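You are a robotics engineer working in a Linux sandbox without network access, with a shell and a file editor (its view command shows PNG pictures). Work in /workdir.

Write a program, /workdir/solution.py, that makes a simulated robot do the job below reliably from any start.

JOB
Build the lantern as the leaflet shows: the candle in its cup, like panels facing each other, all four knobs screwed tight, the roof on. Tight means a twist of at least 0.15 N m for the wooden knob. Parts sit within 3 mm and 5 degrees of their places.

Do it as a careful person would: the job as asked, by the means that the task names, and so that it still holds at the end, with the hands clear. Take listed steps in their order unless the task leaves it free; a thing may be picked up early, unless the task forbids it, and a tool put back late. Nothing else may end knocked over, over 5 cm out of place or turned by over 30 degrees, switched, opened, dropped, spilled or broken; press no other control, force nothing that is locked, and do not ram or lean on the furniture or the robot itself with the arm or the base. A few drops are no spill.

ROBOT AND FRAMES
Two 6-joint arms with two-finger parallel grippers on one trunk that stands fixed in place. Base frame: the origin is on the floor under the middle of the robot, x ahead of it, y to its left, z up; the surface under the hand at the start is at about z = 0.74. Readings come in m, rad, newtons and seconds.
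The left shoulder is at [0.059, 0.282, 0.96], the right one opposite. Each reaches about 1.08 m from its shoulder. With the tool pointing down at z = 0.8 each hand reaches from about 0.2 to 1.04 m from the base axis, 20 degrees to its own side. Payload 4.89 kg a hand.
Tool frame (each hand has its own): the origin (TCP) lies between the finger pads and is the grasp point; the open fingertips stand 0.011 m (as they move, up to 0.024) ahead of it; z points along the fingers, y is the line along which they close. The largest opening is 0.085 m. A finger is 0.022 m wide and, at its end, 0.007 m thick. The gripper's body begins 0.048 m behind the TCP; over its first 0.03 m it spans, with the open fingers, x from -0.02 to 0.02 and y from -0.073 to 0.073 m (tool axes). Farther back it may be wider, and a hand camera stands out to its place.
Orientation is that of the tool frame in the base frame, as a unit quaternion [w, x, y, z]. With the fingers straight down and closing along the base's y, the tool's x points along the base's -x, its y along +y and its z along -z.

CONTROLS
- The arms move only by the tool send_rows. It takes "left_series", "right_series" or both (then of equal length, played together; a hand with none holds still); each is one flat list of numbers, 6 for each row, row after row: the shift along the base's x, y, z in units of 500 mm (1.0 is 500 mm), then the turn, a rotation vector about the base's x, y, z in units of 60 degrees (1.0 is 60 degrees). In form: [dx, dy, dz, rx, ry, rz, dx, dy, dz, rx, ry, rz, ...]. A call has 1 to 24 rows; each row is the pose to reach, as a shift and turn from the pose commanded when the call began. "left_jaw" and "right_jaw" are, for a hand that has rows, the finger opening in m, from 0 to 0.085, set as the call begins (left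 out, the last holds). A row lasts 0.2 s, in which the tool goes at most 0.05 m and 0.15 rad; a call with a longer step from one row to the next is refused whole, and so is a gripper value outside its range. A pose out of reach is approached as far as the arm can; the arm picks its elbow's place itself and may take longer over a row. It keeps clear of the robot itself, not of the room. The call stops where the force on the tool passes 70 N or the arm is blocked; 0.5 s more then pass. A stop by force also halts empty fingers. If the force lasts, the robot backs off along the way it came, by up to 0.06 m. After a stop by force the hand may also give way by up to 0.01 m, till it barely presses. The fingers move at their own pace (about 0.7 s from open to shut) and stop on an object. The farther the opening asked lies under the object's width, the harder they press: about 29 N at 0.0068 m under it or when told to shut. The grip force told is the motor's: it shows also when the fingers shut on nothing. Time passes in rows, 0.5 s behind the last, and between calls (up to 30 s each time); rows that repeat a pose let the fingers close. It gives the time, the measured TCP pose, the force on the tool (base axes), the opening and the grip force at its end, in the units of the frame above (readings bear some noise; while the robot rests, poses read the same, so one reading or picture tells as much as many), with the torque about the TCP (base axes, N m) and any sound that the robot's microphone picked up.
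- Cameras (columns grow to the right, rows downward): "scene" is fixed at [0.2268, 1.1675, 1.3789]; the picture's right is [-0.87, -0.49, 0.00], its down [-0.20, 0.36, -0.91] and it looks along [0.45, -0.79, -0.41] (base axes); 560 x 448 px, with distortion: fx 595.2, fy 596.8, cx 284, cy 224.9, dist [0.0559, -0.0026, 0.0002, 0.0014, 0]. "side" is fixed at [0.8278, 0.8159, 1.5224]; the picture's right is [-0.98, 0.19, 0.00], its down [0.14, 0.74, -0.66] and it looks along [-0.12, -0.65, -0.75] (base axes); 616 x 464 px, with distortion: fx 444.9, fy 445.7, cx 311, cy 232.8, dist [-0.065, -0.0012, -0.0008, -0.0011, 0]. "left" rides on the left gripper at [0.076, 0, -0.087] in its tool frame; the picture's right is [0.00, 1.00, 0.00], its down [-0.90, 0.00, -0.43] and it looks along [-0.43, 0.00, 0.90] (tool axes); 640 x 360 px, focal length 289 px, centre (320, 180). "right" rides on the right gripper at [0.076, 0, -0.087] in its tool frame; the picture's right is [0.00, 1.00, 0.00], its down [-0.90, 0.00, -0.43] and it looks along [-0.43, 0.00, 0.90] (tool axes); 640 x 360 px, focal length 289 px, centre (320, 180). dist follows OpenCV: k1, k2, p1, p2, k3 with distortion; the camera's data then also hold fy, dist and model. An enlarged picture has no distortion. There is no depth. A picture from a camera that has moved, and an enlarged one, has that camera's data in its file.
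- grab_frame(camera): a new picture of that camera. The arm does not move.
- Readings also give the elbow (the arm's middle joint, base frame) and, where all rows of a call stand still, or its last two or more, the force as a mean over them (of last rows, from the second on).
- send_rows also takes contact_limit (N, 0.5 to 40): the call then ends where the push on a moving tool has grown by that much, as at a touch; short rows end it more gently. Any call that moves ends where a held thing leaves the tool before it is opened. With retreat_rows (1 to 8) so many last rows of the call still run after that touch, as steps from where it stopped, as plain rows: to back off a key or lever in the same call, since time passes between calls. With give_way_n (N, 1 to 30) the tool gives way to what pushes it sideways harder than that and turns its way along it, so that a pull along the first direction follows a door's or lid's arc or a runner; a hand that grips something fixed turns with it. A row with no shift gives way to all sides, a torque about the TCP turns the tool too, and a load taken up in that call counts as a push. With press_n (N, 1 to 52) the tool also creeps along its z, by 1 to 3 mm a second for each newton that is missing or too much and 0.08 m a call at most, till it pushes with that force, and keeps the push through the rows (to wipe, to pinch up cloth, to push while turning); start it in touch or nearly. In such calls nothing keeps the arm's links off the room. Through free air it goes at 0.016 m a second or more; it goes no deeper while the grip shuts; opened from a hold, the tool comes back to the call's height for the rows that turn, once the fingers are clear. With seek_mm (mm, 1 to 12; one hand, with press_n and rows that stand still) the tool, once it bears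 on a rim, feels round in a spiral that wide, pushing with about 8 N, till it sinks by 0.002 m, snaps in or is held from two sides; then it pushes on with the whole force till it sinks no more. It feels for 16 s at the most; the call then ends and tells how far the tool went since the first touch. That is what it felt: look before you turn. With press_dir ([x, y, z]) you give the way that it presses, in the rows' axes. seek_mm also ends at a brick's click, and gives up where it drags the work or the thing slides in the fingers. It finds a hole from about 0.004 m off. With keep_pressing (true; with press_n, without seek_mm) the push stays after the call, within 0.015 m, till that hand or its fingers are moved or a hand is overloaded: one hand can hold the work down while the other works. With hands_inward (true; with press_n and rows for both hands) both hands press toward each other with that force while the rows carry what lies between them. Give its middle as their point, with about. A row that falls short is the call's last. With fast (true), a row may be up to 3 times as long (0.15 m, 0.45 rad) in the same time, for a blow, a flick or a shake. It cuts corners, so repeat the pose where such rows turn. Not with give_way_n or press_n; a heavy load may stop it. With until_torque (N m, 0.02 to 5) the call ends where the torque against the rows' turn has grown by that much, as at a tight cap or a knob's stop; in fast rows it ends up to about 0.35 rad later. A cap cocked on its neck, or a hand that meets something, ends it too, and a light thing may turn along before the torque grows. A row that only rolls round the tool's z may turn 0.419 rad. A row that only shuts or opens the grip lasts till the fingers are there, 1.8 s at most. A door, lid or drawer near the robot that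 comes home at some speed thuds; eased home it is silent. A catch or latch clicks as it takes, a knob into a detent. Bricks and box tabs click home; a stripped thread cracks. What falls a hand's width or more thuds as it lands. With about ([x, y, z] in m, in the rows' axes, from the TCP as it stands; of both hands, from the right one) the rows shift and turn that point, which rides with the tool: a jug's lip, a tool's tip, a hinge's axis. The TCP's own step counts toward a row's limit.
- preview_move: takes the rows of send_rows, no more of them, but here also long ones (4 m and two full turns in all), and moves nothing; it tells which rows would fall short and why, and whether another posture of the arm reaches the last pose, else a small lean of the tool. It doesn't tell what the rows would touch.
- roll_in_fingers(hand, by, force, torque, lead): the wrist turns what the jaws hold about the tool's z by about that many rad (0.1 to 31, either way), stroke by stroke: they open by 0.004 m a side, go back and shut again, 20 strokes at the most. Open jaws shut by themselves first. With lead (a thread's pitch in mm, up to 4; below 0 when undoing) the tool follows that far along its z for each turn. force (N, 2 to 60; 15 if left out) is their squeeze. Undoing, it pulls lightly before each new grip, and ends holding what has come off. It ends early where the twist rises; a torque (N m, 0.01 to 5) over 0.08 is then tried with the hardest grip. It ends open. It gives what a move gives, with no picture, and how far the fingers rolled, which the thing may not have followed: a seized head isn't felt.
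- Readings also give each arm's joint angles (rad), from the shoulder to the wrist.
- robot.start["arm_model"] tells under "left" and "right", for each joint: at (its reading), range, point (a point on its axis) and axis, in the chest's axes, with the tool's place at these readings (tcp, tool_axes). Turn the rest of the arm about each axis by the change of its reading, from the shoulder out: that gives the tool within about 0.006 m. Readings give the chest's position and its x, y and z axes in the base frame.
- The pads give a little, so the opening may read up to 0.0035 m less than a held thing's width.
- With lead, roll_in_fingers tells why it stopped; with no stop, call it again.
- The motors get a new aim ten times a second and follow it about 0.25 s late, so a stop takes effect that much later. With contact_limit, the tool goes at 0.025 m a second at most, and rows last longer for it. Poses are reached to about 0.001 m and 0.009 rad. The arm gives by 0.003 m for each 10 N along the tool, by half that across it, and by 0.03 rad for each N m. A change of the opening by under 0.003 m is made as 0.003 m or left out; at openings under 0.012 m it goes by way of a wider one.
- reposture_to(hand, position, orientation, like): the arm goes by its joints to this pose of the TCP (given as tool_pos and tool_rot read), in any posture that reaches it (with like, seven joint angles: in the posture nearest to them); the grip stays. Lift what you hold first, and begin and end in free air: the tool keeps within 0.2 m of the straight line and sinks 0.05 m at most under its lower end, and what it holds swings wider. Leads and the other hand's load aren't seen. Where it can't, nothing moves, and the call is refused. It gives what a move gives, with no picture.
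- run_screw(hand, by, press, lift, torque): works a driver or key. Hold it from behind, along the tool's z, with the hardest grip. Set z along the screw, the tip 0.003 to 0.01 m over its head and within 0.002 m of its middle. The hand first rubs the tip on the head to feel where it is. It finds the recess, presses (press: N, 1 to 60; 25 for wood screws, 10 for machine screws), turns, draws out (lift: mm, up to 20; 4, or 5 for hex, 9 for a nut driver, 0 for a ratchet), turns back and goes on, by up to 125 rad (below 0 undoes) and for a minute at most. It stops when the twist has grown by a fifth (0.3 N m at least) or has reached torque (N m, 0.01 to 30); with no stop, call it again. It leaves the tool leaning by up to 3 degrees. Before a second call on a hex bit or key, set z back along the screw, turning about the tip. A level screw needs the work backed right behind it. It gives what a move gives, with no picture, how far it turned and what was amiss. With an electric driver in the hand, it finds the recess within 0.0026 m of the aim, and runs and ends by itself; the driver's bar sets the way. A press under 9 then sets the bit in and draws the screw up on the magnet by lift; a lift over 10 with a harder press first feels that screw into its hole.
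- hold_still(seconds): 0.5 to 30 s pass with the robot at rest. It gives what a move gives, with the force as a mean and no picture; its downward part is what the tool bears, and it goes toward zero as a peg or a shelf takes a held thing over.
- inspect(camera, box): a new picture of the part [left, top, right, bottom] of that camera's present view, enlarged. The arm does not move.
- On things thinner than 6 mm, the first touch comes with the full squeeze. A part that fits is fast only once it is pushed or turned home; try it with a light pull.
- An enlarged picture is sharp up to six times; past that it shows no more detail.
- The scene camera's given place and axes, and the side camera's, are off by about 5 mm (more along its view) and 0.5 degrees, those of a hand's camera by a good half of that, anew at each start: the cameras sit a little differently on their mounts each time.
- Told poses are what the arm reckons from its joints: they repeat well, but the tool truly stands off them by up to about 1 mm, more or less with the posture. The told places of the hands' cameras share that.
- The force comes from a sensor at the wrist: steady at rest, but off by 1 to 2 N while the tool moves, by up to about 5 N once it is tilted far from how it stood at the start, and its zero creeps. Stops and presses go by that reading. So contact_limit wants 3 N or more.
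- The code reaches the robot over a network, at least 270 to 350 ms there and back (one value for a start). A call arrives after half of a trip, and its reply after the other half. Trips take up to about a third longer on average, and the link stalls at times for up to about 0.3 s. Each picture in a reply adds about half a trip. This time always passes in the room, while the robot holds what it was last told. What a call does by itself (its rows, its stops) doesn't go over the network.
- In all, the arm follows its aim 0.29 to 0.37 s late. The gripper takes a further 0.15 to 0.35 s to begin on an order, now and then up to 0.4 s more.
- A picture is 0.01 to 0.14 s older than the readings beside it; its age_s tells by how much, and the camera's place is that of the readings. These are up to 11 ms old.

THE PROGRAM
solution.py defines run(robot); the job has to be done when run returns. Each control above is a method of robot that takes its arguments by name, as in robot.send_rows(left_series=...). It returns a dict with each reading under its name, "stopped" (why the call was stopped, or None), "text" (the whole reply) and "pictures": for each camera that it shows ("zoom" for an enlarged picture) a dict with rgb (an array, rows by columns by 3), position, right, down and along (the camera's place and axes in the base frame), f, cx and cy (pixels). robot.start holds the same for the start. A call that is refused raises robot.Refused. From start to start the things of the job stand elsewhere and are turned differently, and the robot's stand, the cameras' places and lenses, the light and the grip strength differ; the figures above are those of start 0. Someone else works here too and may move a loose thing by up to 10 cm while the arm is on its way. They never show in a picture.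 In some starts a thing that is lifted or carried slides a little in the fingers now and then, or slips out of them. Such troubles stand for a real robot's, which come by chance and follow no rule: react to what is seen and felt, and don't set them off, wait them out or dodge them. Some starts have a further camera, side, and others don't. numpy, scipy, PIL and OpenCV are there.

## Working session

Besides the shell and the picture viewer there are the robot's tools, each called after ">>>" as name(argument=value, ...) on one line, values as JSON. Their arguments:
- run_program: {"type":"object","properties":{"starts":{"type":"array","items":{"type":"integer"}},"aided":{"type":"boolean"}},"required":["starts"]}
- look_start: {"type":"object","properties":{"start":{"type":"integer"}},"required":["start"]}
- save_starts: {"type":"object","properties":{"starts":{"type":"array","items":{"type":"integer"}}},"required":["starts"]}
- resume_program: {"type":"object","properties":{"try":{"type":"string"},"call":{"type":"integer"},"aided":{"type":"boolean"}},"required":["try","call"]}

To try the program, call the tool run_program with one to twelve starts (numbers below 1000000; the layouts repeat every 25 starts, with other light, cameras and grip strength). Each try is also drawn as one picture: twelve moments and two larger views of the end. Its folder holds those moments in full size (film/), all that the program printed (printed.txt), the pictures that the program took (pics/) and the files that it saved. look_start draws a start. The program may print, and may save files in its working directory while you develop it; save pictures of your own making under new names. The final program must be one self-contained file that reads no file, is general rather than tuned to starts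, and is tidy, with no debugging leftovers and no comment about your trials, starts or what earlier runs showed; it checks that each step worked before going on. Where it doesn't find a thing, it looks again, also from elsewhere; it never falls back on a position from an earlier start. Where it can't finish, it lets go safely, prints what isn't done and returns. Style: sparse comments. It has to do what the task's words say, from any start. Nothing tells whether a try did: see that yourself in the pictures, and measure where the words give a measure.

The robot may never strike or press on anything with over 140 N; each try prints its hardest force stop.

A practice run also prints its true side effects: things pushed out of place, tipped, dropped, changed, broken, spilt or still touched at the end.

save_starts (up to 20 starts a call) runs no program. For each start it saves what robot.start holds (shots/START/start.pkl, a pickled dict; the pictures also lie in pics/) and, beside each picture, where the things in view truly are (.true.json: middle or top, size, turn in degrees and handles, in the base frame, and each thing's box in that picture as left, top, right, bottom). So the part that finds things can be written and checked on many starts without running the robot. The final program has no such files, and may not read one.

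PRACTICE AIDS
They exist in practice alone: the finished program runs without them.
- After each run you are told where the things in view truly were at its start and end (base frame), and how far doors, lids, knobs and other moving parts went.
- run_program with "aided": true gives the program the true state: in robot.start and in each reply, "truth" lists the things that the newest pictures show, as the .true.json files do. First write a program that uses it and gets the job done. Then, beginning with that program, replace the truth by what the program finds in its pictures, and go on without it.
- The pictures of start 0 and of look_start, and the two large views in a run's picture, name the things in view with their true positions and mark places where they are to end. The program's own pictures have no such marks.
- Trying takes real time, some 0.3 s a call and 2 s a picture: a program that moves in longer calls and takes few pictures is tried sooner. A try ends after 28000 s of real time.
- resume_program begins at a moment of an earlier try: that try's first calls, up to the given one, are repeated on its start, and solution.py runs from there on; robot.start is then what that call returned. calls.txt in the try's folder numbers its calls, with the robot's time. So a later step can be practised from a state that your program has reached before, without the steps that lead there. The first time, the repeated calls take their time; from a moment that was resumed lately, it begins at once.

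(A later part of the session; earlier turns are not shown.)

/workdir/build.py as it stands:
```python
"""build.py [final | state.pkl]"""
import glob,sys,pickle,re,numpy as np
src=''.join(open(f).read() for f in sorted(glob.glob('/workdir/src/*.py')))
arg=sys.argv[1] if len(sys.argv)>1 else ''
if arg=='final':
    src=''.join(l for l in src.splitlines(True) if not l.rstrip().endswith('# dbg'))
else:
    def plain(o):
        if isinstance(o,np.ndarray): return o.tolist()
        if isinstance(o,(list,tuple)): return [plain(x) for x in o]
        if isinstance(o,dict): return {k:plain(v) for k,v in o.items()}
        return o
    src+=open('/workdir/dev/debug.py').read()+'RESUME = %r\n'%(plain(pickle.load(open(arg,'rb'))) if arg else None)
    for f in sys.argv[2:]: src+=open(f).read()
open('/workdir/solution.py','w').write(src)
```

>>> run_program(starts=[2,3,5,13,21])

```text
start 2: the program ran to its end; ended at 670 s after 264 calls; force stops 0; side effects: none; picture: runs/026_start2/film.png
truly, at the start (base frame, m): lantern base middle [0.917, 0.08, 0.815], turned 168.0 degrees; candle cup middle [0.668, -0.286, 0.749], turned -2.0 degrees; flameless candle middle [0.718, -0.061, 0.778], turned -159.0 degrees; corner post middle [0.91, 0.353, 0.795], turned -88.0 degrees; corner post middle [0.689, 0.455, 0.795], turned -86.0 degrees; corner post middle [0.818, 0.424, 0.795], turned -111.0 degrees; corner post middle [1.01, 0.481, 0.795], turned -82.0 degrees; arched panel middle [0.762, 0.265, 0.799], turned -90.0 degrees; crossed panel middle [0.804, 0.265, 0.799], turned -90.0 degrees; arched panel middle [0.846, 0.265, 0.799], turned -90.0 degrees; crossed panel middle [0.888, 0.265, 0.799], turned -90.0 degrees; top frame middle [0.947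, -0.188, 0.746], turned 153.0 degrees; lantern roof middle [0.899, -0.363, 0.771], turned 179.0 degrees; wooden knob middle [0.666, -0.397, 0.753], turned -111.0 degrees; wooden knob middle [0.958, -0.476, 0.753], turned -16.0 degrees; wooden knob middle [0.768, -0.256, 0.753], turned -168.0 degrees
truly, at the end (base frame, m): lantern base middle [0.917, 0.08, 0.815], turned 168.0 degrees; candle cup middle [0.668, -0.286, 0.749], turned -2.0 degrees; flameless candle middle [0.69, 0.017, 0.778], turned -142.0 degrees; corner post middle [0.91, 0.353, 0.795], turned -88.0 degrees; corner post middle [0.689, 0.455, 0.795], turned -86.0 degrees; corner post middle [0.818, 0.424, 0.795], turned -111.0 degrees; corner post middle [1.01, 0.481, 0.795], turned -82.0 degrees; arched panel middle [0.762, 0.265, 0.799], turned -90.0 degrees; crossed panel middle [0.804, 0.265, 0.799], turned -90.0 degrees; arched panel middle [0.846, 0.265, 0.799], turned -90.0 degrees; crossed panel middle [0.888, 0.265, 0.799], turned -90.0 degrees; top frame middle [0.947, -0.188, 0.746], turned 153.0 degrees; lantern roof middle [0.899, -0.363, 0.771], turned 179.0 degrees; wooden knob middle [0.72, -0.434, 0.753], turned -173.0 degrees; wooden knob middle [0.958, -0.476, 0.753], turned -16.0 degrees; wooden knob middle [0.706, -0.179, 0.753], turned -143.0 degrees
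Setback: tipped
Not done - cup: not built in (1); candle: not built in (1); post: not built in (4); arched panel: not built in (2); crossed panel: not built in (2); top frame: not built in (1); knob: not built in (4); roof: not built in (1)

start 3: the program ran to its end; ended at 706 s after 286 calls; force stops 0; side effects: none; picture: runs/026_start3/film.png
truly, at the start (base frame, m): lantern base middle [0.778, 0.018, 0.815], turned 142.0 degrees; candle cup middle [0.954, 0.017, 0.749], turned 74.0 degrees; flameless candle middle [0.66, -0.413, 0.778], turned 71.0 degrees; corner post middle [0.656, 0.279, 0.795], turned -114.0 degrees; corner post middle [0.938, 0.325, 0.795], turned -98.0 degrees; corner post middle [1.0, 0.374, 0.795], turned -47.0 degrees; corner post middle [0.768, 0.392, 0.795], turned -78.0 degrees; arched panel middle [0.762, 0.215, 0.799], turned -90.0 degrees; crossed panel middle [0.804, 0.215, 0.799], turned -90.0 degrees; arched panel middle [0.846, 0.215, 0.799], turned -90.0 degrees; crossed panel middle [0.888, 0.215, 0.799], turned -90.0 degrees; top frame middle [0.934, -0.238, 0.746], turned -99.0 degrees; lantern roof middle [0.868, -0.47, 0.771], turned -41.0 degrees; wooden knob middle [0.794, -0.371, 0.753], turned -178.0 degrees; wooden knob middle [0.763, -0.323, 0.753], turned -33.0 degrees; wooden knob middle [0.712, -0.249, 0.753], turned -75.0 degrees
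truly, at the end (base frame, m): lantern base middle [0.778, 0.018, 0.815], turned 142.0 degrees; candle cup middle [0.954, 0.017, 0.749], turned 74.0 degrees; flameless candle middle [0.691, -0.434, 0.778], turned 77.0 degrees; corner post middle [0.656, 0.279, 0.795], turned -114.0 degrees; corner post middle [0.938, 0.325, 0.795], turned -98.0 degrees; corner post middle [1.0, 0.374, 0.795], turned -47.0 degrees; corner post middle [0.768, 0.392, 0.795], turned -78.0 degrees; arched panel middle [0.762, 0.215, 0.799], turned -90.0 degrees; crossed panel middle [0.804, 0.215, 0.799], turned -90.0 degrees; arched panel middle [0.846, 0.215, 0.799], turned -90.0 degrees; crossed panel middle [0.888, 0.215, 0.799], turned -90.0 degrees; top frame middle [0.934, -0.238, 0.746], turned -99.0 degrees; lantern roof middle [0.868, -0.47, 0.771], turned -41.0 degrees; wooden knob middle [0.796, -0.375, 0.753], turned 157.0 degrees; wooden knob middle [0.751, -0.315, 0.753], turned -68.0 degrees; wooden knob middle [0.826, -0.096, 0.752], turned -60.0 degrees
Setback: tipped
Setback: the knob slipped out of the fingers
Not done - cup: not built in (1); candle: not built in (1); post: not built in (4); arched panel: not built in (2); crossed panel: not built in (2); top frame: not built in (1); knob: not built in (4); roof: not built in (1)

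start 5: the program ran to its end; ended at 678 s after 273 calls; force stops 0; side effects: none; picture: runs/026_start5/film.png
truly, at the start (base frame, m): lantern base middle [0.86, -0.068, 0.815], turned 1.0 degrees; candle cup middle [0.665, -0.061, 0.749], turned 149.0 degrees; flameless candle middle [0.747, -0.275, 0.778], turned 81.0 degrees; corner post middle [0.654, 0.222, 0.795], turned -99.0 degrees; corner post middle [0.906, 0.413, 0.795], turned -126.0 degrees; corner post middle [0.954, 0.234, 0.795], turned -113.0 degrees; corner post middle [1.024, 0.377, 0.795], turned -64.0 degrees; arched panel middle [0.762, 0.165, 0.799], turned -90.0 degrees; crossed panel middle [0.804, 0.165, 0.799], turned -90.0 degrees; arched panel middle [0.846, 0.165, 0.799], turned -90.0 degrees; crossed panel middle [0.888, 0.165, 0.799], turned -90.0 degrees; top frame middle [0.908, -0.337, 0.746], turned 97.0 degrees; lantern roof middle [0.967, -0.545, 0.771], turned -122.0 degrees; wooden knob middle [0.807, -0.548, 0.753], turned 45.0 degrees; wooden knob middle [0.801, -0.465, 0.753], turned 0.0 degrees; wooden knob middle [0.79, -0.342, 0.753], turned -133.0 degrees
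truly, at the end (base frame, m): lantern base middle [0.86, -0.068, 0.815], turned 1.0 degrees; candle cup middle [0.665, -0.061, 0.749], turned 149.0 degrees; flameless candle middle [0.72, -0.285, 0.778], turned -40.0 degrees; corner post middle [0.654, 0.222, 0.795], turned -99.0 degrees; corner post middle [0.906, 0.413, 0.795], turned -126.0 degrees; corner post middle [0.954, 0.234, 0.795], turned -113.0 degrees; corner post middle [1.024, 0.377, 0.795], turned -64.0 degrees; arched panel middle [0.762, 0.165, 0.799], turned -90.0 degrees; crossed panel middle [0.804, 0.165, 0.799], turned -90.0 degrees; arched panel middle [0.846, 0.165, 0.799], turned -90.0 degrees; crossed panel middle [0.888, 0.165, 0.799], turned -90.0 degrees; top frame middle [0.908, -0.337, 0.746], turned 97.0 degrees; lantern roof middle [0.967, -0.545, 0.771], turned -122.0 degrees; wooden knob middle [0.81, -0.555, 0.753], turned 53.0 degrees; wooden knob middle [0.689, -0.526, 0.753], turned 52.0 degrees; wooden knob middle [0.69, -0.405, 0.753], turned 143.0 degrees
Setback: tipped
Not done - cup: not built in (1); candle: not built in (1); post: not built in (4); arched panel: not built in (2); crossed panel: not built in (2); top frame: not built in (1); knob: not built in (4); roof: not built in (1)

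start 13: the program ran to its end; ended at 681 s after 271 calls; force stops 0; side effects: none; picture: runs/026_start13/film.png
truly, at the start (base frame, m): lantern base middle [0.688, 0.037, 0.815], turned 168.0 degrees; candle cup middle [0.688, -0.236, 0.749], turned 74.0 degrees; flameless candle middle [0.743, -0.145, 0.778], turned -115.0 degrees; corner post middle [0.701, 0.312, 0.795], turned -112.0 degrees; corner post middle [0.775, 0.315, 0.795], turned -55.0 degrees; corner post middle [0.89, 0.355, 0.795], turned -115.0 degrees; corner post middle [0.996, 0.333, 0.795], turned -83.0 degrees; arched panel middle [0.762, 0.215, 0.799], turned -90.0 degrees; crossed panel middle [0.804, 0.215, 0.799], turned -90.0 degrees; arched panel middle [0.846, 0.215, 0.799], turned -90.0 degrees; crossed panel middle [0.888, 0.215, 0.799], turned -90.0 degrees; top frame middle [0.894, 0.022, 0.746], turned 21.0 degrees; lantern roof middle [0.661, -0.38, 0.771], turned 7.0 degrees; wooden knob middle [0.961, -0.369, 0.753], turned -29.0 degrees; wooden knob middle [0.912, -0.21, 0.753], turned -69.0 degrees; wooden knob middle [0.756, -0.361, 0.753], turned 13.0 degrees
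truly, at the end (base frame, m): lantern base middle [0.688, 0.037, 0.815], turned 168.0 degrees; candle cup middle [0.688, -0.236, 0.749], turned 74.0 degrees; flameless candle middle [0.796, -0.179, 0.778], turned -88.0 degrees; corner post middle [0.701, 0.312, 0.795], turned -112.0 degrees; corner post middle [0.775, 0.315, 0.795], turned -55.0 degrees; corner post middle [0.89, 0.355, 0.795], turned -115.0 degrees; corner post middle [0.996, 0.333, 0.795], turned -83.0 degrees; arched panel middle [0.762, 0.215, 0.799], turned -90.0 degrees; crossed panel middle [0.804, 0.215, 0.799], turned -90.0 degrees; arched panel middle [0.846, 0.215, 0.799], turned -90.0 degrees; crossed panel middle [0.888, 0.215, 0.799], turned -90.0 degrees; top frame middle [0.894, 0.022, 0.746], turned 21.0 degrees; lantern roof middle [0.661, -0.38, 0.771], turned 7.0 degrees; wooden knob middle [0.961, -0.369, 0.753], turned -29.0 degrees; wooden knob middle [0.84, -0.269, 0.753], turned -67.0 degrees; wooden knob middle [0.825, -0.403, 0.753], turned 52.0 degrees
Setback: tipped
Not done - cup: not built in (1); candle: not built in (1); post: not built in (4); arched panel: not built in (2); crossed panel: not built in (2); top frame: not built in (1); knob: not built in (4); roof: not built in (1)

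start 21: the program ran to its end; ended at 567 s after 240 calls; force stops 0; side effects: none; picture: runs/026_start21/film.png
truly, at the start (base frame, m): lantern base middle [0.897, 0.071, 0.815], turned 65.0 degrees; candle cup middle [0.654, -0.134, 0.749], turned -152.0 degrees; flameless candle middle [0.665, -0.287, 0.778], turned 143.0 degrees; corner post middle [0.78, 0.358, 0.795], turned -99.0 degrees; corner post middle [0.752, 0.497, 0.795], turned -110.0 degrees; corner post middle [0.8, 0.434, 0.795], turned -116.0 degrees; corner post middle [0.969, 0.385, 0.795], turned -121.0 degrees; arched panel middle [0.762, 0.265, 0.799], turned -90.0 degrees; crossed panel middle [0.804, 0.265, 0.799], turned -90.0 degrees; arched panel middle [0.846, 0.265, 0.799], turned -90.0 degrees; crossed panel middle [0.888, 0.265, 0.799], turned -90.0 degrees; top frame middle [0.922, -0.183, 0.746], turned 86.0 degrees; lantern roof middle [0.778, -0.197, 0.771], turned 87.0 degrees; wooden knob middle [0.728, -0.309, 0.753], turned -8.0 degrees; wooden knob middle [0.8, -0.404, 0.753], turned 73.0 degrees; wooden knob middle [0.988, -0.363, 0.753], turned 30.0 degrees
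truly, at the end (base frame, m): lantern base middle [0.897, 0.071, 0.815], turned 65.0 degrees; candle cup middle [0.654, -0.134, 0.749], turned -152.0 degrees; flameless candle middle [0.676, -0.3, 0.778], turned 82.0 degrees; corner post middle [0.78, 0.358, 0.795], turned -99.0 degrees; corner post middle [0.752, 0.497, 0.795], turned -110.0 degrees; corner post middle [0.8, 0.434, 0.795], turned -116.0 degrees; corner post middle [0.969, 0.385, 0.795], turned -121.0 degrees; arched panel middle [0.762, 0.265, 0.799], turned -90.0 degrees; crossed panel middle [0.804, 0.265, 0.799], turned -90.0 degrees; arched panel middle [0.846, 0.265, 0.799], turned -90.0 degrees; crossed panel middle [0.888, 0.265, 0.799], turned -90.0 degrees; top frame middle [0.922, -0.183, 0.746], turned 86.0 degrees; lantern roof middle [0.778, -0.197, 0.771], turned 87.0 degrees; wooden knob middle [0.691, -0.435, 0.753], turned 7.0 degrees; wooden knob middle [0.766, -0.36, 0.753], turned 68.0 degrees; wooden knob middle [0.988, -0.363, 0.753], turned 30.0 degrees
Setback: tipped
Not done - cup: not built in (1); candle: not built in (1); post: not built in (4); arched panel: not built in (2); crossed panel: not built in (2); top frame: not built in (1); knob: not built in (4); roof: not built in (1)
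```

```bash
cd /workdir && for s in 2 3 5 13 21; do echo "== $s"; grep "TIP\|SET\|lowered" runs/026_start$s/log.txt | awk '/SETBACK tipped/{f=1} f||/TIP/' | sed 's/lowered <[^ ]* [^ ]* \([^|]*\)|.*/low \1/' | cut -c1-70 | tr '\n' ';'; echo; done; grep -v "TEXT\|slot\|found" runs/026_start3/log.txt | grep -B14 -A3 "knob slipped" | cut -c1-170 | tail -22
```

```text
== 2
#57 TIPPED knob (673.0 -405.0 752.5|-90.0 t90.0);#73 TIPPED knob (705.0 -435.0 766.0|-165.0 t0.0);#90 TIPPED knob (722.0 -210.0 752.5|90.0 t90.0);#106 TIPPED candle (657.1 -64.0 760.9|120.0 t90.0);#106 SETBACK tipped;#157   low 0.06;#159 SET knob (705.0 -180.0 740.0|-165.0 t0.0) False;#169   low 0.29;#171 SET knob (705.0 -180.0 740.0|-165.0 t0.0) False;#185   low 0.83;#187 SET candle (690.0 15.0 740.0|165.0 t0.0) False;#198   low 1.75;#200 SET candle (690.0 15.0 740.0|150.0 t0.0) False;#215   low -1.53;#217 SET knob (718.0 -435.0 752.5|-90.0 t90.0) True;#233   low 1.17;#235 SET knob (720.0 -435.0 740.0|-60.0 t0.0) False;#245   low 0.66;#247 SET knob (720.0 -435.0 740.0|-60.0 t0.0) False;#259   low -0.31;#261 SET knob (780.0 -120.0 740.0|15.0 t0.0) False;
== 3
#57 TIPPED knob (693.7 -248.5 752.5|-93.4 t90.0);#73 TIPPED knob (690.0 -255.0 766.0|165.0 t0.0);#76 TIP FAILED the knob is not where it was;#93 TIPPED candle (707.9 -424.0 760.9|60.0 t90.0);#93 SETBACK tipped;#145   low 4.49;#148   low 4.39;#150 SET candle (690.0 -435.0 740.0|-15.0 t0.0) False;#160   low 2.43;#162 SET candle (690.0 -435.0 740.0|-15.0 t0.0) False;#176   low 1.80;#178 SET knob (718.0 -210.0 752.5|0.0 t90.0) True;#188 SETBACK the knob slipped out of the fingers;#239   low 1.57;#241 SET knob (750.0 -315.0 740.0|0.0 t0.0) False;#253   low -0.44;#255 SET knob (660.0 -105.0 740.0|15.0 t0.0) False;#269   low 1.70;#271 SET knob (795.0 -375.0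 740.0|0.0 t0.0) False;#281   low 2.50;#283 SET candle (690.0 -435.0 740.0|-15.0 t0.0) False;
== 5
#58 TIPPED knob (791.3 -353.5 752.5|120.0 t90.0);#73 TIPPED knob (690.0 -405.0 766.0|-150.0 t0.0);#92 TIPPED knob (768.7 -458.5 752.5|-120.0 t90.0);#108 TIPPED candle (767.9 -289.0 760.9|-120.0 t90.0);#108 SETBACK tipped;#161   low 5.98;#164   low 6.08;#166 SET candle (720.0 -285.0 740.0|0.0 t0.0) False;#176   low 2.74;#178 SET candle (720.0 -285.0 740.0|0.0 t0.0) False;#193   low 2.81;#195 SET knob (703.0 -405.0 752.5|0.0 t90.0) True;#209   low 1.69;#211 SET knob (690.0 -405.0 740.0|-15.0 t0.0) False;#223   low 1.90;#225 SET knob (690.0 -405.0 740.0|-15.0 t0.0) False;#243   low 1.08;#245 SET knob (690.0 -525.0 740.0|-15.0 t0.0) False;#256   low 1.71;#258 SET knob (690.0 -525.0 740.0|-15.0 t0.0) False;#268   low 1.82;#270 SET knob (810.0 -555.0 740.0|30.0 t0.0) False;
== 13
#58 TIPPED knob (753.7 -353.5 752.5|-120.0 t90.0);#73 TIPPED knob (825.0 -360.0 766.0|135.0 t0.0);#89 TIPPED knob (840.0 -553.0 752.5|180.0 t90.0);#105 TIPPED candle (812.9 -146.0 760.9|120.0 t90.0);#105 SETBACK tipped;#158   low 3.26;#161   low 3.29;#163 SET candle (795.0 -180.0 740.0|-60.0 t0.0) False;#174   low 2.14;#176 SET candle (795.0 -180.0 740.0|-15.0 t0.0) False;#193   low 0.61;#195 SET knob (748.0 -510.0 752.5|90.0 t90.0) True;#209   low 0.57;#211 SET knob (825.0 -405.0 740.0|-30.0 t0.0) False;#222   low 0.90;#224 SET knob (825.0 -405.0 740.0|30.0 t0.0) False;#241   low 0.18;#243 SET knob (855.0 -510.0 740.0|165.0 t0.0) False;#253   low 0.78;#255 SET knob (855.0 -510.0 740.0|165.0 t0.0) False;#266   low 0.65;#268 SET knob (840.0 -270.0 740.0|0.0 t0.0) False;
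== 21
#57 TIPPED knob (763.0 -315.0 752.5|90.0 t90.0);#72 TIPPED knob (690.0 -420.0 766.0|135.0 t0.0);#75 TIP FAILED the knob is not where it was;#94 TIPPED candle (707.9 -296.0 760.9|-60.0 t90.0);#94 SETBACK tipped;#146   low 6.78;#149   low 6.58;#151 SET candle (675.0 -300.0 740.0|0.0 t0.0) False;#163   low 2.29;#165 SET candle (675.0 -300.0 740.0|0.0 t0.0) False;#182   low 1.47;#184 SET knob (703.0 -435.0 752.5|0.0 t90.0) True;#198   low 1.31;#200 SET knob (690.0 -435.0 740.0|-15.0 t0.0) False;#210   low 1.06;#212 SET knob (690.0 -435.0 740.0|-15.0 t0.0) False;#223   low 1.27;#225 SET knob (765.0 -360.0 740.0|0.0 t0.0) False;#235   low 1.13;#237 SET knob (840.0 -330.0 740.0|45.0 t0.0) False;
#178 plan knob right (690.4 -210.0 768.1|180.0 t45.0) -> (720.6 -210.0 767.6|180.0 t45.0) 2.93
#179 R (690.7 -209.5 901.1|-179.9 t44.7) w41.2 F[-0.1, -0.7, 0.2] T[0.12, -0.06, 0.1] rows 22 {'right_jaw': 0.041} (690.4 -210.0 901.2|180.0 t45.0)
#180 R (690.1 -210.9 815.3|179.8 t45.0) w41.2 F[-1.0, -0.7, -0.6] T[0.08, -0.22, 0.09] rows 3 {'right_jaw': 0.041} (690.4 -210.0 815.0|180.0 t45.0)
#181   flipped 0.6 0.34
#181   flipped 0.6 0.6
#181   flipped 0.6 0.3
#181   measure knob (717.8 -211.1 752.5|4.4 t90.0) <-0.22 -1.07 -0.04|-0.00 0.01 -0.25> q 0.60 n 148
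#182 R (690.5 -210.1 768.2|180.0 t45.4) w41.2 F[0.0, -0.9, -0.4] T[0.13, -0.11, 0.13] rows 5 {'contact_limit': 6} (690.2 -210.9 768.0|179.7 t45.0)
#183 R (690.4 -210.2 768.1|180.0 t45.3) w24.9 F[0.1, -0.6, -0.4] T[0.09, -0.09, 0.1] rows 1 {'right_jaw': 0.0} (690.5 -210.1 768.2|180.0 t45.4)
#183   width 0.0249
#184 R (690.0 -210.3 792.8|-179.9 t45.3) w24.9 F[0.2, -0.8, -1.3] T[0.11, -0.18, 0.11] rows 4 {} (690.4 -210.2 793.1|180.0 t45.3)
#185 R (702.6 -208.8 931.8|-178.3 t31.1) w24.9 F[0.1, -0.3, -1.3] T[0.06, -0.11, 0.06] rows 22 {} (702.2 -208.9 931.1|-178.5 t31.3)
#186 R (710.2 -209.5 902.9|-178.3 t12.9) w24.9 F[1.2, -0.1, 0.3] T[0.01, 0.18, -0.04] rows 22 {} (710.3 -210.0 902.9|-178.2 t12.8)
#187 R (718.1 -211.4 896.4|-180.0 t44.5) w24.9 F[1.3, 0.5, 1.4] T[-0.12, 0.0, 0.01] rows 22 {} (718.3 -210.7 896.4|-180.0 t44.7)
#188 SETBACK the knob slipped out of the fingers
#189 R (720.1 -209.2 818.2|179.8 t44.8) w10.1 F[0.8, 0.7, 2.2] T[-0.14, -0.12, 0.05] rows 1 {'right_jaw': 0.01} (720.1 -209.4 818.3|179.8 t44.9)
#190 R (719.9 -209.4 935.4|179.8 t44.8) w10.1 F[1.3, 1.3, 1.1] T[-0.22, 0.05, 0.1] rows 12 {'contact_limit': 20} (720.1 -209.2 935.0|179.8 t44.8)
#191 R (450.2 -419.7 1099.8|-180.0 t0.4) w10.1 F[0.4, 1.9, 0.7] T[-0.25, 0.06, -0.01] rows 16 {} (450.0 -420.0 1100.0|180.0 t0.0)
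```

```bash
cd /workdir && cat > exp/inj2.py <<'E'
INJECT = {
 52: [('top frame', 1, -0.04, 0, 0), ('roof', 1, -0.03, 0, 0)],
 53: [('arched panel', 2, -0.03, 0, 0), ('knob', 3, -0.01, 0, 0)],
 54: [('crossed panel', 1, -0.02, 0, 0), ('knob', 1, 0.5, 50, 90)],
 58: [('top frame', 1, -0.015, 0, 0), ('knob', 2, -0.02, 0, 0)],
 59: [('post', 3, -0.015, 0, 0), ('roof', 1, 0.4, 20, 0)],
 60: [('arched panel', 1, 0.5, 0, 0), ('roof', 1, -0.015, 0, 0)],
 63: [('cup', 1, -0.015, 0, 0), ('candle', 1, 0.4, 0, 0)],
 64: [('post', 4, -0.05, 0, 0), ('top frame', 1, -0.09, 0, 0)],
 65: [('crossed panel', 2, -0.06, 0, 0), ('roof', 1, -0.06, 0, 0)],
}
E
python3 build.py '' exp/inj2.py; cp -r src src_026
```

```text
(no output)
```

>>> run_program(starts=[52,53,54,58,59,60,63,64,65])

```text
start 52: the program ran to its end; ended at 1935 s after 570 calls; force stops 0; side effects: none; picture: runs/027_start52/film.png
truly, at the start (base frame, m): lantern base middle [0.917, 0.08, 0.815], turned 168.0 degrees; candle cup middle [0.668, -0.286, 0.749], turned -2.0 degrees; flameless candle middle [0.718, -0.061, 0.778], turned -159.0 degrees; corner post middle [0.91, 0.353, 0.795], turned -88.0 degrees; corner post middle [0.689, 0.455, 0.795], turned -86.0 degrees; corner post middle [0.818, 0.424, 0.795], turned -111.0 degrees; corner post middle [1.01, 0.481, 0.795], turned -82.0 degrees; arched panel middle [0.762, 0.265, 0.799], turned -90.0 degrees; crossed panel middle [0.804, 0.265, 0.799], turned -90.0 degrees; arched panel middle [0.846, 0.265, 0.799], turned -90.0 degrees; crossed panel middle [0.888, 0.265, 0.799], turned -90.0 degrees; top frame middle [0.947, -0.188, 0.746], turned 153.0 degrees; lantern roof middle [0.899, -0.363, 0.771], turned 179.0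 degrees; wooden knob middle [0.666, -0.397, 0.753], turned -111.0 degrees; wooden knob middle [0.958, -0.476, 0.753], turned -16.0 degrees; wooden knob middle [0.768, -0.256, 0.753], turned -168.0 degrees
truly, at the end (base frame, m): lantern base middle [0.687, 0.076, 0.815], turned -172.0 degrees; candle cup middle [0.688, 0.076, 0.771], turned 7.0 degrees; flameless candle middle [0.688, 0.076, 0.804], turned -151.0 degrees; corner post middle [0.748, 0.029, 0.817], turned -82.0 degrees; corner post middle [0.734, 0.136, 0.817], turned -82.0 degrees; corner post middle [0.626, 0.122, 0.817], turned -172.0 degrees; corner post middle [0.641, 0.015, 0.817], turned -82.0 degrees; arched panel middle [0.68, 0.129, 0.819], turned -172.0 degrees; crossed panel middle [0.634, 0.069, 0.819], turned 98.0 degrees; arched panel middle [0.694, 0.022, 0.819], turned -172.0 degrees; crossed panel middle [0.741, 0.083, 0.819], turned -83.0 degrees; top frame middle [0.687, 0.076, 0.878], turned -172.0 degrees; lantern roof middle [0.687, 0.075, 0.908], turned -82.0 degrees; wooden knob middle [0.748, 0.029, 0.897], turned -24.0 degrees; wooden knob middle [0.733, 0.136, 0.897], turned 108.0 degrees; wooden knob middle [0.641, 0.015, 0.897], turned -70.0 degrees
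Setback: the top frame slipped out of the fingers
Not found yet: top frame
Setback: the roof slipped out of the fingers
The lantern is built.

start 53: the program ran to its end; ended at 2205 s after 655 calls; force stops 0; side effects: none; picture: runs/027_start53/film.png
truly, at the start (base frame, m): lantern base middle [0.778, 0.018, 0.815], turned 142.0 degrees; candle cup middle [0.954, 0.017, 0.749], turned 74.0 degrees; flameless candle middle [0.66, -0.413, 0.778], turned 71.0 degrees; corner post middle [0.656, 0.279, 0.795], turned -114.0 degrees; corner post middle [0.938, 0.325, 0.795], turned -98.0 degrees; corner post middle [1.0, 0.374, 0.795], turned -47.0 degrees; corner post middle [0.768, 0.392, 0.795], turned -78.0 degrees; arched panel middle [0.762, 0.215, 0.799], turned -90.0 degrees; crossed panel middle [0.804, 0.215, 0.799], turned -90.0 degrees; arched panel middle [0.846, 0.215, 0.799], turned -90.0 degrees; crossed panel middle [0.888, 0.215, 0.799], turned -90.0 degrees; top frame middle [0.934, -0.238, 0.746], turned -99.0 degrees; lantern roof middle [0.868, -0.47, 0.771], turned -41.0 degrees; wooden knob middle [0.794, -0.371, 0.753], turned -178.0 degrees; wooden knob middle [0.763, -0.323, 0.753], turned -33.0 degrees; wooden knob middle [0.712, -0.249, 0.753], turned -75.0 degrees
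truly, at the end (base frame, m): lantern base middle [0.729, 0.011, 0.815], turned 142.0 degrees; candle cup middle [0.73, 0.011, 0.771], turned 96.0 degrees; flameless candle middle [0.73, 0.01, 0.804], turned 78.0 degrees; corner post middle [0.654, 0.002, 0.817], turned -129.0 degrees; corner post middle [0.738, -0.065, 0.817], turned -128.0 degrees; corner post middle [0.805, 0.02, 0.817], turned -38.0 degrees; corner post middle [0.72, 0.087, 0.817], turned -127.0 degrees; arched panel middle [0.695, -0.031, 0.819], turned -38.0 degrees; crossed panel middle [0.687, 0.044, 0.819], turned 52.0 degrees; arched panel middle [0.762, 0.053, 0.819], turned -39.0 degrees; crossed panel middle [0.771, -0.022, 0.819], turned 52.0 degrees; top frame middle [0.729, 0.011, 0.878], turned -129.0 degrees; lantern roof middle [0.729, 0.011, 0.908], turned 52.0 degrees; wooden knob middle [0.72, 0.087, 0.897], turned -118.0 degrees; wooden knob middle [0.805, 0.02, 0.897], turned -116.0 degrees; wooden knob middle [0.738, -0.065, 0.897], turned -162.0 degrees
Setback: the arched panel slipped out of the fingers
Setback: the crossed panel slipped out of the fingers
Setback: the crossed panel slipped out of the fingers
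Setback: the knob slipped out of the fingers
The lantern is built.

start 54: the program ran to its end; ended at 1212 s after 471 calls; force stops 0; side effects: ln panel1 on the floor; picture: runs/027_start54/film.png
truly, at the start (base frame, m): lantern base middle [0.747, 0.156, 0.815], turned -72.0 degrees; candle cup middle [0.716, -0.383, 0.749], turned -9.0 degrees; flameless candle middle [0.898, 0.107, 0.778], turned -93.0 degrees; corner post middle [0.762, 0.452, 0.795], turned -78.0 degrees; corner post middle [0.845, 0.495, 0.795], turned -61.0 degrees; corner post middle [0.982, 0.341, 0.795], turned -68.0 degrees; corner post middle [0.99, 0.459, 0.795], turned -47.0 degrees; arched panel middle [0.762, 0.315, 0.799], turned -90.0 degrees; crossed panel middle [0.804, 0.315, 0.799], turned -90.0 degrees; arched panel middle [0.846, 0.315, 0.799], turned -90.0 degrees; crossed panel middle [0.888, 0.315, 0.799], turned -90.0 degrees; top frame middle [0.753, -0.067, 0.746], turned 154.0 degrees; lantern roof middle [0.772, -0.27, 0.771], turned 149.0 degrees; wooden knob middle [0.9, 0.021, 0.753], turned -97.0 degrees; wooden knob middle [0.903, -0.236, 0.753], turned -102.0 degrees; wooden knob middle [0.946, -0.408, 0.753], turned 143.0 degrees
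truly, at the end (base frame, m): lantern base middle [0.674, 0.115, 0.815], turned -50.0 degrees; candle cup middle [0.674, 0.115, 0.771], turned 1.0 degrees; flameless candle middle [0.674, 0.115, 0.804], turned -82.0 degrees; corner post middle [0.668, 0.039, 0.817], turned -140.0 degrees; corner post middle [0.598, 0.121, 0.817], turned -139.0 degrees; corner post middle [0.75, 0.109, 0.817], turned -140.0 degrees; corner post middle [0.681, 0.191, 0.817], turned -140.0 degrees; arched panel middle [0.632, 0.08, 0.819], turned -50.0 degrees; crossed panel middle [0.727, 0.115, 0.003], turned -1.0 degrees; arched panel middle [0.715, 0.15, 0.819], turned -51.0 degrees; crossed panel middle [0.888, 0.315, 0.799], turned -90.0 degrees; top frame middle [0.753, -0.067, 0.746], turned 154.0 degrees; lantern roof middle [0.772, -0.27, 0.771], turned 149.0 degrees; wooden knob middle [0.9, 0.021, 0.753], turned -97.0 degrees; wooden knob middle [0.903, -0.236, 0.753], turned -102.0 degrees; wooden knob middle [0.946, -0.408, 0.753], turned 143.0 degrees
Setback: the post slipped out of the fingers
Setback: the crossed panel slipped out of the fingers
Setback: no way is clear to move the crossed panel
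Setback: no way is clear to move the crossed panel
Not found yet: crossed panel
Not found yet: crossed panel
Setback: no way is clear to move the crossed panel
Not done - crossed panel: not built in (2); top frame: not built in (1); knob: not built in (4); roof: not built in (1)

start 58: the program ran to its end; ended at 1824 s after 518 calls; force stops 0; side effects: none; picture: runs/027_start58/film.png
truly, at the start (base frame, m): lantern base middle [0.779, -0.054, 0.815], turned 147.0 degrees; candle cup middle [0.878, -0.597, 0.749], turned -118.0 degrees; flameless candle middle [0.642, -0.36, 0.778], turned 83.0 degrees; corner post middle [0.731, 0.212, 0.795], turned -103.0 degrees; corner post middle [0.743, 0.298, 0.795], turned -109.0 degrees; corner post middle [0.934, 0.253, 0.795], turned -66.0 degrees; corner post middle [0.876, 0.333, 0.795], turned -58.0 degrees; arched panel middle [0.762, 0.115, 0.799], turned -90.0 degrees; crossed panel middle [0.804, 0.115, 0.799], turned -90.0 degrees; arched panel middle [0.846, 0.115, 0.799], turned -90.0 degrees; crossed panel middle [0.888, 0.115, 0.799], turned -90.0 degrees; top frame middle [0.818, -0.273, 0.746], turned -95.0 degrees; lantern roof middle [0.73, -0.453, 0.771], turned 59.0 degrees; wooden knob middle [1.046, -0.291, 0.753], turned 0.0 degrees; wooden knob middle [0.915, -0.389, 0.753], turned 30.0 degrees; wooden knob middle [0.682, -0.264, 0.753], turned 1.0 degrees
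truly, at the end (base frame, m): lantern base middle [0.699, -0.06, 0.815], turned 143.0 degrees; candle cup middle [0.698, -0.06, 0.771], turned -95.0 degrees; flameless candle middle [0.699, -0.06, 0.804], turned 106.0 degrees; corner post middle [0.688, 0.016, 0.817], turned -126.0 degrees; corner post middle [0.624, -0.071, 0.817], turned -128.0 degrees; corner post middle [0.774, -0.049, 0.817], turned -127.0 degrees; corner post middle [0.71, -0.136, 0.817], turned -126.0 degrees; arched panel middle [0.667, -0.103, 0.819], turned -37.0 degrees; crossed panel middle [0.656, -0.028, 0.819], turned 53.0 degrees; arched panel middle [0.731, -0.016, 0.819], turned -37.0 degrees; crossed panel middle [0.742, -0.092, 0.819], turned -127.0 degrees; top frame middle [0.7, -0.06, 0.878], turned -126.0 degrees; lantern roof middle [0.699, -0.06, 0.908], turned 144.0 degrees; wooden knob middle [0.688, 0.015, 0.897], turned 65.0 degrees; wooden knob middle [0.624, -0.071, 0.897], turned 160.0 degrees; wooden knob middle [0.775, -0.05, 0.897], turned -24.0 degrees
Setback: the top frame slipped out of the fingers
Setback: the knob slipped out of the fingers
The lantern is built.

start 59: the program ran to its end; ended at 1947 s after 553 calls; force stops 0; side effects: none; picture: runs/027_start59/film.png
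truly, at the start (base frame, m): lantern base middle [0.756, 0.032, 0.815], turned -131.0 degrees; candle cup middle [0.931, -0.086, 0.749], turned 158.0 degrees; flameless candle middle [0.675, -0.494, 0.778], turned -29.0 degrees; corner post middle [0.756, 0.339, 0.795], turned -71.0 degrees; corner post middle [0.917, 0.302, 0.795], turned -90.0 degrees; corner post middle [0.813, 0.36, 0.795], turned -122.0 degrees; corner post middle [0.959, 0.317, 0.795], turned -76.0 degrees; arched panel middle [0.762, 0.215, 0.799], turned -90.0 degrees; crossed panel middle [0.804, 0.215, 0.799], turned -90.0 degrees; arched panel middle [0.846, 0.215, 0.799], turned -90.0 degrees; crossed panel middle [0.888, 0.215, 0.799], turned -90.0 degrees; top frame middle [0.839, -0.259, 0.746], turned -50.0 degrees; lantern roof middle [0.876, -0.437, 0.771], turned 119.0 degrees; wooden knob middle [0.966, -0.482, 0.753], turned -89.0 degrees; wooden knob middle [0.635, -0.219, 0.753], turned -176.0 degrees; wooden knob middle [1.093, -0.292, 0.753], turned 77.0 degrees
truly, at the end (base frame, m): lantern base middle [0.725, 0.023, 0.815], turned -124.0 degrees; candle cup middle [0.725, 0.023, 0.771], turned 158.0 degrees; flameless candle middle [0.725, 0.024, 0.804], turned 11.0 degrees; corner post middle [0.74, -0.052, 0.817], turned -124.0 degrees; corner post middle [0.711, 0.098, 0.817], turned -125.0 degrees; corner post middle [0.651, 0.009, 0.817], turned -124.0 degrees; corner post middle [0.8, 0.037, 0.817], turned -124.0 degrees; arched panel middle [0.695, -0.021, 0.819], turned -34.0 degrees; crossed panel middle [0.68, 0.054, 0.819], turned 56.0 degrees; arched panel middle [0.755, 0.067, 0.819], turned -34.0 degrees; crossed panel middle [0.769, -0.007, 0.819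], turned -124.0 degrees; top frame middle [0.725, 0.024, 0.878], turned -34.0 degrees; lantern roof middle [0.726, 0.023, 0.908], turned 146.0 degrees; wooden knob middle [0.711, 0.098, 0.897], turned 24.0 degrees; wooden knob middle [0.74, -0.052, 0.897], turned -70.0 degrees; wooden knob middle [0.8, 0.037, 0.897], turned 157.0 degrees
Setback: the post slipped out of the fingers
Setback: the knob slipped out of the fingers
Setback: the roof slipped out of the fingers
The lantern is built.

start 60: the program ran to its end; ended at 1828 s after 538 calls; force stops 0; side effects: none; picture: runs/027_start60/film.png
truly, at the start (base frame, m): lantern base middle [0.697, -0.032, 0.815], turned 178.0 degrees; candle cup middle [0.669, -0.356, 0.749], turned 76.0 degrees; flameless candle middle [0.773, -0.372, 0.778], turned 58.0 degrees; corner post middle [0.731, 0.375, 0.795], turned -102.0 degrees; corner post middle [0.816, 0.362, 0.795], turned -81.0 degrees; corner post middle [0.888, 0.33, 0.795], turned -94.0 degrees; corner post middle [0.84, 0.425, 0.795], turned -48.0 degrees; arched panel middle [0.762, 0.215, 0.799], turned -90.0 degrees; crossed panel middle [0.804, 0.215, 0.799], turned -90.0 degrees; arched panel middle [0.846, 0.215, 0.799], turned -90.0 degrees; crossed panel middle [0.888, 0.215, 0.799], turned -90.0 degrees; top frame middle [0.911, -0.092, 0.746], turned 113.0 degrees; lantern roof middle [0.818, -0.498, 0.771], turned -88.0 degrees; wooden knob middle [0.933, -0.513, 0.753], turned -154.0 degrees; wooden knob middle [0.871, -0.412, 0.753], turned -81.0 degrees; wooden knob middle [0.73, -0.162, 0.753], turned -53.0 degrees
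truly, at the end (base frame, m): lantern base middle [0.699, -0.032, 0.815], turned 177.0 degrees; candle cup middle [0.699, -0.033, 0.771], turned 72.0 degrees; flameless candle middle [0.699, -0.033, 0.804], turned 84.0 degrees; corner post middle [0.755, 0.019, 0.817], turned -94.0 degrees; corner post middle [0.648, 0.024, 0.817], turned -93.0 degrees; corner post middle [0.75, -0.089, 0.817], turned -90.0 degrees; corner post middle [0.642, -0.084, 0.817], turned -93.0 degrees; arched panel middle [0.696, -0.087, 0.819], turned 178.0 degrees; crossed panel middle [0.645, -0.031, 0.819], turned 87.0 degrees; arched panel middle [0.702, 0.022, 0.819], turned -2.0 degrees; crossed panel middle [0.753, -0.034, 0.819], turned -93.0 degrees; top frame middle [0.7, -0.033, 0.878], turned 177.0 degrees; lantern roof middle [0.699, -0.033, 0.908], turned 177.0 degrees; wooden knob middle [0.755, 0.019, 0.897], turned 7.0 degrees; wooden knob middle [0.75, -0.089, 0.897], turned 10.0 degrees; wooden knob middle [0.647, 0.024, 0.897], turned 13.0 degrees
Setback: the arched panel slipped out of the fingers
Setback: the roof slipped out of the fingers
The lantern is built.

start 63: the program ran to its end; ended at 1375 s after 572 calls; force stops 0; side effects: none; picture: runs/027_start63/film.png
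truly, at the start (base frame, m): lantern base middle [0.688, 0.037, 0.815], turned 168.0 degrees; candle cup middle [0.688, -0.236, 0.749], turned 74.0 degrees; flameless candle middle [0.743, -0.145, 0.778], turned -115.0 degrees; corner post middle [0.701, 0.312, 0.795], turned -112.0 degrees; corner post middle [0.775, 0.315, 0.795], turned -55.0 degrees; corner post middle [0.89, 0.355, 0.795], turned -115.0 degrees; corner post middle [0.996, 0.333, 0.795], turned -83.0 degrees; arched panel middle [0.762, 0.215, 0.799], turned -90.0 degrees; crossed panel middle [0.804, 0.215, 0.799], turned -90.0 degrees; arched panel middle [0.846, 0.215, 0.799], turned -90.0 degrees; crossed panel middle [0.888, 0.215, 0.799], turned -90.0 degrees; top frame middle [0.894, 0.022, 0.746], turned 21.0 degrees; lantern roof middle [0.661, -0.38, 0.771], turned 7.0 degrees; wooden knob middle [0.961, -0.369, 0.753], turned -29.0 degrees; wooden knob middle [0.912, -0.21, 0.753], turned -69.0 degrees; wooden knob middle [0.756, -0.361, 0.753], turned 13.0 degrees
truly, at the end (base frame, m): lantern base middle [0.688, 0.037, 0.815], turned 168.0 degrees; candle cup middle [0.688, 0.037, 0.771], turned 71.0 degrees; flameless candle middle [0.688, 0.037, 0.804], turned -173.0 degrees; corner post middle [0.752, 0.079, 0.817], turned -102.0 degrees; corner post middle [0.646, 0.101, 0.817], turned -102.0 degrees; corner post middle [0.73, -0.027, 0.817], turned -101.0 degrees; corner post middle [0.624, -0.005, 0.817], turned -101.0 degrees; arched panel middle [0.699, 0.09, 0.819], turned 168.0 degrees; crossed panel middle [0.635, 0.049, 0.819], turned 78.0 degrees; arched panel middle [0.677, -0.016, 0.819], turned -12.0 degrees; crossed panel middle [0.74, 0.026, 0.819],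 turned -102.0 degrees; top frame middle [0.689, 0.037, 0.878], turned -12.0 degrees; lantern roof middle [0.661, -0.38, 0.771], turned 7.0 degrees; wooden knob middle [0.961, -0.369, 0.753], turned -29.0 degrees; wooden knob middle [0.912, -0.21, 0.753], turned -69.0 degrees; wooden knob middle [0.642, 0.053, 0.897], turned 95.0 degrees
Setback: the cup slipped out of the fingers
Setback: the candle slipped out of the fingers
Setback: the post slipped out of the fingers
Setback: a knob does not get tight
Setback: the knob is not where it was
Setback: the knob is not where it was
Setback: the knob is not where it was
Not done - knob: not built in (4); roof: not built in (1)

start 64: the program ran to its end; ended at 1200 s after 491 calls; force stops 0; side effects: none; picture: runs/027_start64/film.png
truly, at the start (base frame, m): lantern base middle [0.835, -0.017, 0.815], turned 89.0 degrees; candle cup middle [0.987, -0.021, 0.749], turned -25.0 degrees; flameless candle middle [0.671, -0.176, 0.778], turned -165.0 degrees; corner post middle [0.782, 0.271, 0.795], turned -76.0 degrees; corner post middle [0.935, 0.412, 0.795], turned -118.0 degrees; corner post middle [1.034, 0.316, 0.795], turned -84.0 degrees; corner post middle [0.837, 0.341, 0.795], turned -63.0 degrees; arched panel middle [0.812, 0.165, 0.799], turned -90.0 degrees; crossed panel middle [0.854, 0.165, 0.799], turned -90.0 degrees; arched panel middle [0.896, 0.165, 0.799], turned -90.0 degrees; crossed panel middle [0.938, 0.165, 0.799], turned -90.0 degrees; top frame middle [0.846, -0.216, 0.746], turned -80.0 degrees; lantern roof middle [1.104, -0.421, 0.771], turned -2.0 degrees; wooden knob middle [0.947, -0.479, 0.753], turned -29.0 degrees; wooden knob middle [0.743,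 -0.396, 0.753], turned -37.0 degrees; wooden knob middle [0.825, -0.449, 0.753], turned 83.0 degrees
truly, at the end (base frame, m): lantern base middle [0.725, -0.001, 0.815], turned 78.0 degrees; candle cup middle [0.726, -0.002, 0.771], turned -42.0 degrees; flameless candle middle [0.726, -0.002, 0.804], turned -133.0 degrees; corner post middle [0.79, 0.04, 0.817], turned -103.0 degrees; corner post middle [0.661, -0.042, 0.817], turned 169.0 degrees; corner post middle [0.767, -0.065, 0.817], turned -104.0 degrees; corner post middle [0.683, 0.063, 0.817], turned -102.0 degrees; arched panel middle [0.736, 0.052, 0.819], turned -13.0 degrees; crossed panel middle [0.672, 0.01, 0.819], turned 78.0 degrees; arched panel middle [0.713, -0.053, 0.819], turned -12.0 degrees; crossed panel middle [0.778, -0.012, 0.819], turned -102.0 degrees; top frame middle [0.769, -0.195, 0.761], turned 91.0 degrees; lantern roof middle [1.104, -0.421, 0.771], turned -2.0 degrees; wooden knob middle [0.947, -0.479, 0.753], turned -29.0 degrees; wooden knob middle [0.743, -0.396, 0.753], turned -37.0 degrees; wooden knob middle [0.825, -0.449, 0.753], turned 83.0 degrees
Setback: the cup is not where it was
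Setback: the post slipped out of the fingers
Setback: the top frame slipped out of the fingers
Not found yet: knob
Not found yet: knob
Not found yet: knob
Giving up: the knob cannot be found
Not done - top frame: not built in (1); knob: not built in (4); roof: not built in (1)

start 65: the program ran to its end; ended at 2016 s after 605 calls; force stops 0; side effects: none; picture: runs/027_start65/film.png
truly, at the start (base frame, m): lantern base middle [0.925, 0.001, 0.815], turned 175.0 degrees; candle cup middle [0.716, 0.102, 0.749], turned -79.0 degrees; flameless candle middle [0.72, -0.086, 0.778], turned -178.0 degrees; corner post middle [0.684, 0.272, 0.795], turned -125.0 degrees; corner post middle [0.911, 0.471, 0.795], turned -56.0 degrees; corner post middle [0.929, 0.335, 0.795], turned -67.0 degrees; corner post middle [0.856, 0.362, 0.795], turned -110.0 degrees; arched panel middle [0.762, 0.215, 0.799], turned -90.0 degrees; crossed panel middle [0.804, 0.215, 0.799], turned -90.0 degrees; arched panel middle [0.846, 0.215, 0.799], turned -90.0 degrees; crossed panel middle [0.888, 0.215, 0.799], turned -90.0 degrees; top frame middle [0.86, -0.189, 0.746], turned -99.0 degrees; lantern roof middle [0.831, -0.493, 0.771], turned 50.0 degrees; wooden knob middle [0.895, -0.337, 0.753], turned -90.0 degrees; wooden knob middle [0.831, -0.324, 0.753], turned 113.0 degrees; wooden knob middle [0.777, -0.357, 0.753], turned 158.0 degrees
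truly, at the end (base frame, m): lantern base middle [0.716, 0.037, 0.815], turned -171.0 degrees; candle cup middle [0.717, 0.036, 0.771], turned -100.0 degrees; flameless candle middle [0.717, 0.035, 0.804], turned -168.0 degrees; corner post middle [0.761, 0.098, 0.817], turned -81.0 degrees; corner post middle [0.671, -0.025, 0.817], turned -81.0 degrees; corner post middle [0.778, -0.009, 0.817], turned -81.0 degrees; corner post middle [0.654, 0.082, 0.817], turned -171.0 degrees; arched panel middle [0.708, 0.09, 0.819], turned -172.0 degrees; crossed panel middle [0.663, 0.028, 0.819], turned 99.0 degrees; arched panel middle [0.724, -0.017, 0.819], turned -171.0 degrees; crossed panel middle [0.77, 0.044, 0.819], turned -82.0 degrees; top frame middle [0.717, 0.037, 0.878], turned -81.0 degrees; lantern roof middle [0.716, 0.036, 0.908], turned 9.0 degrees; wooden knob middle [0.655, 0.082, 0.897], turned -109.0 degrees; wooden knob middle [0.671, -0.025, 0.897], turned -161.0 degrees; wooden knob middle [0.778, -0.008, 0.897], turned -113.0 degrees
Setback: the crossed panel slipped out of the fingers
Setback: the roof slipped out of the fingers
The lantern is built.
```

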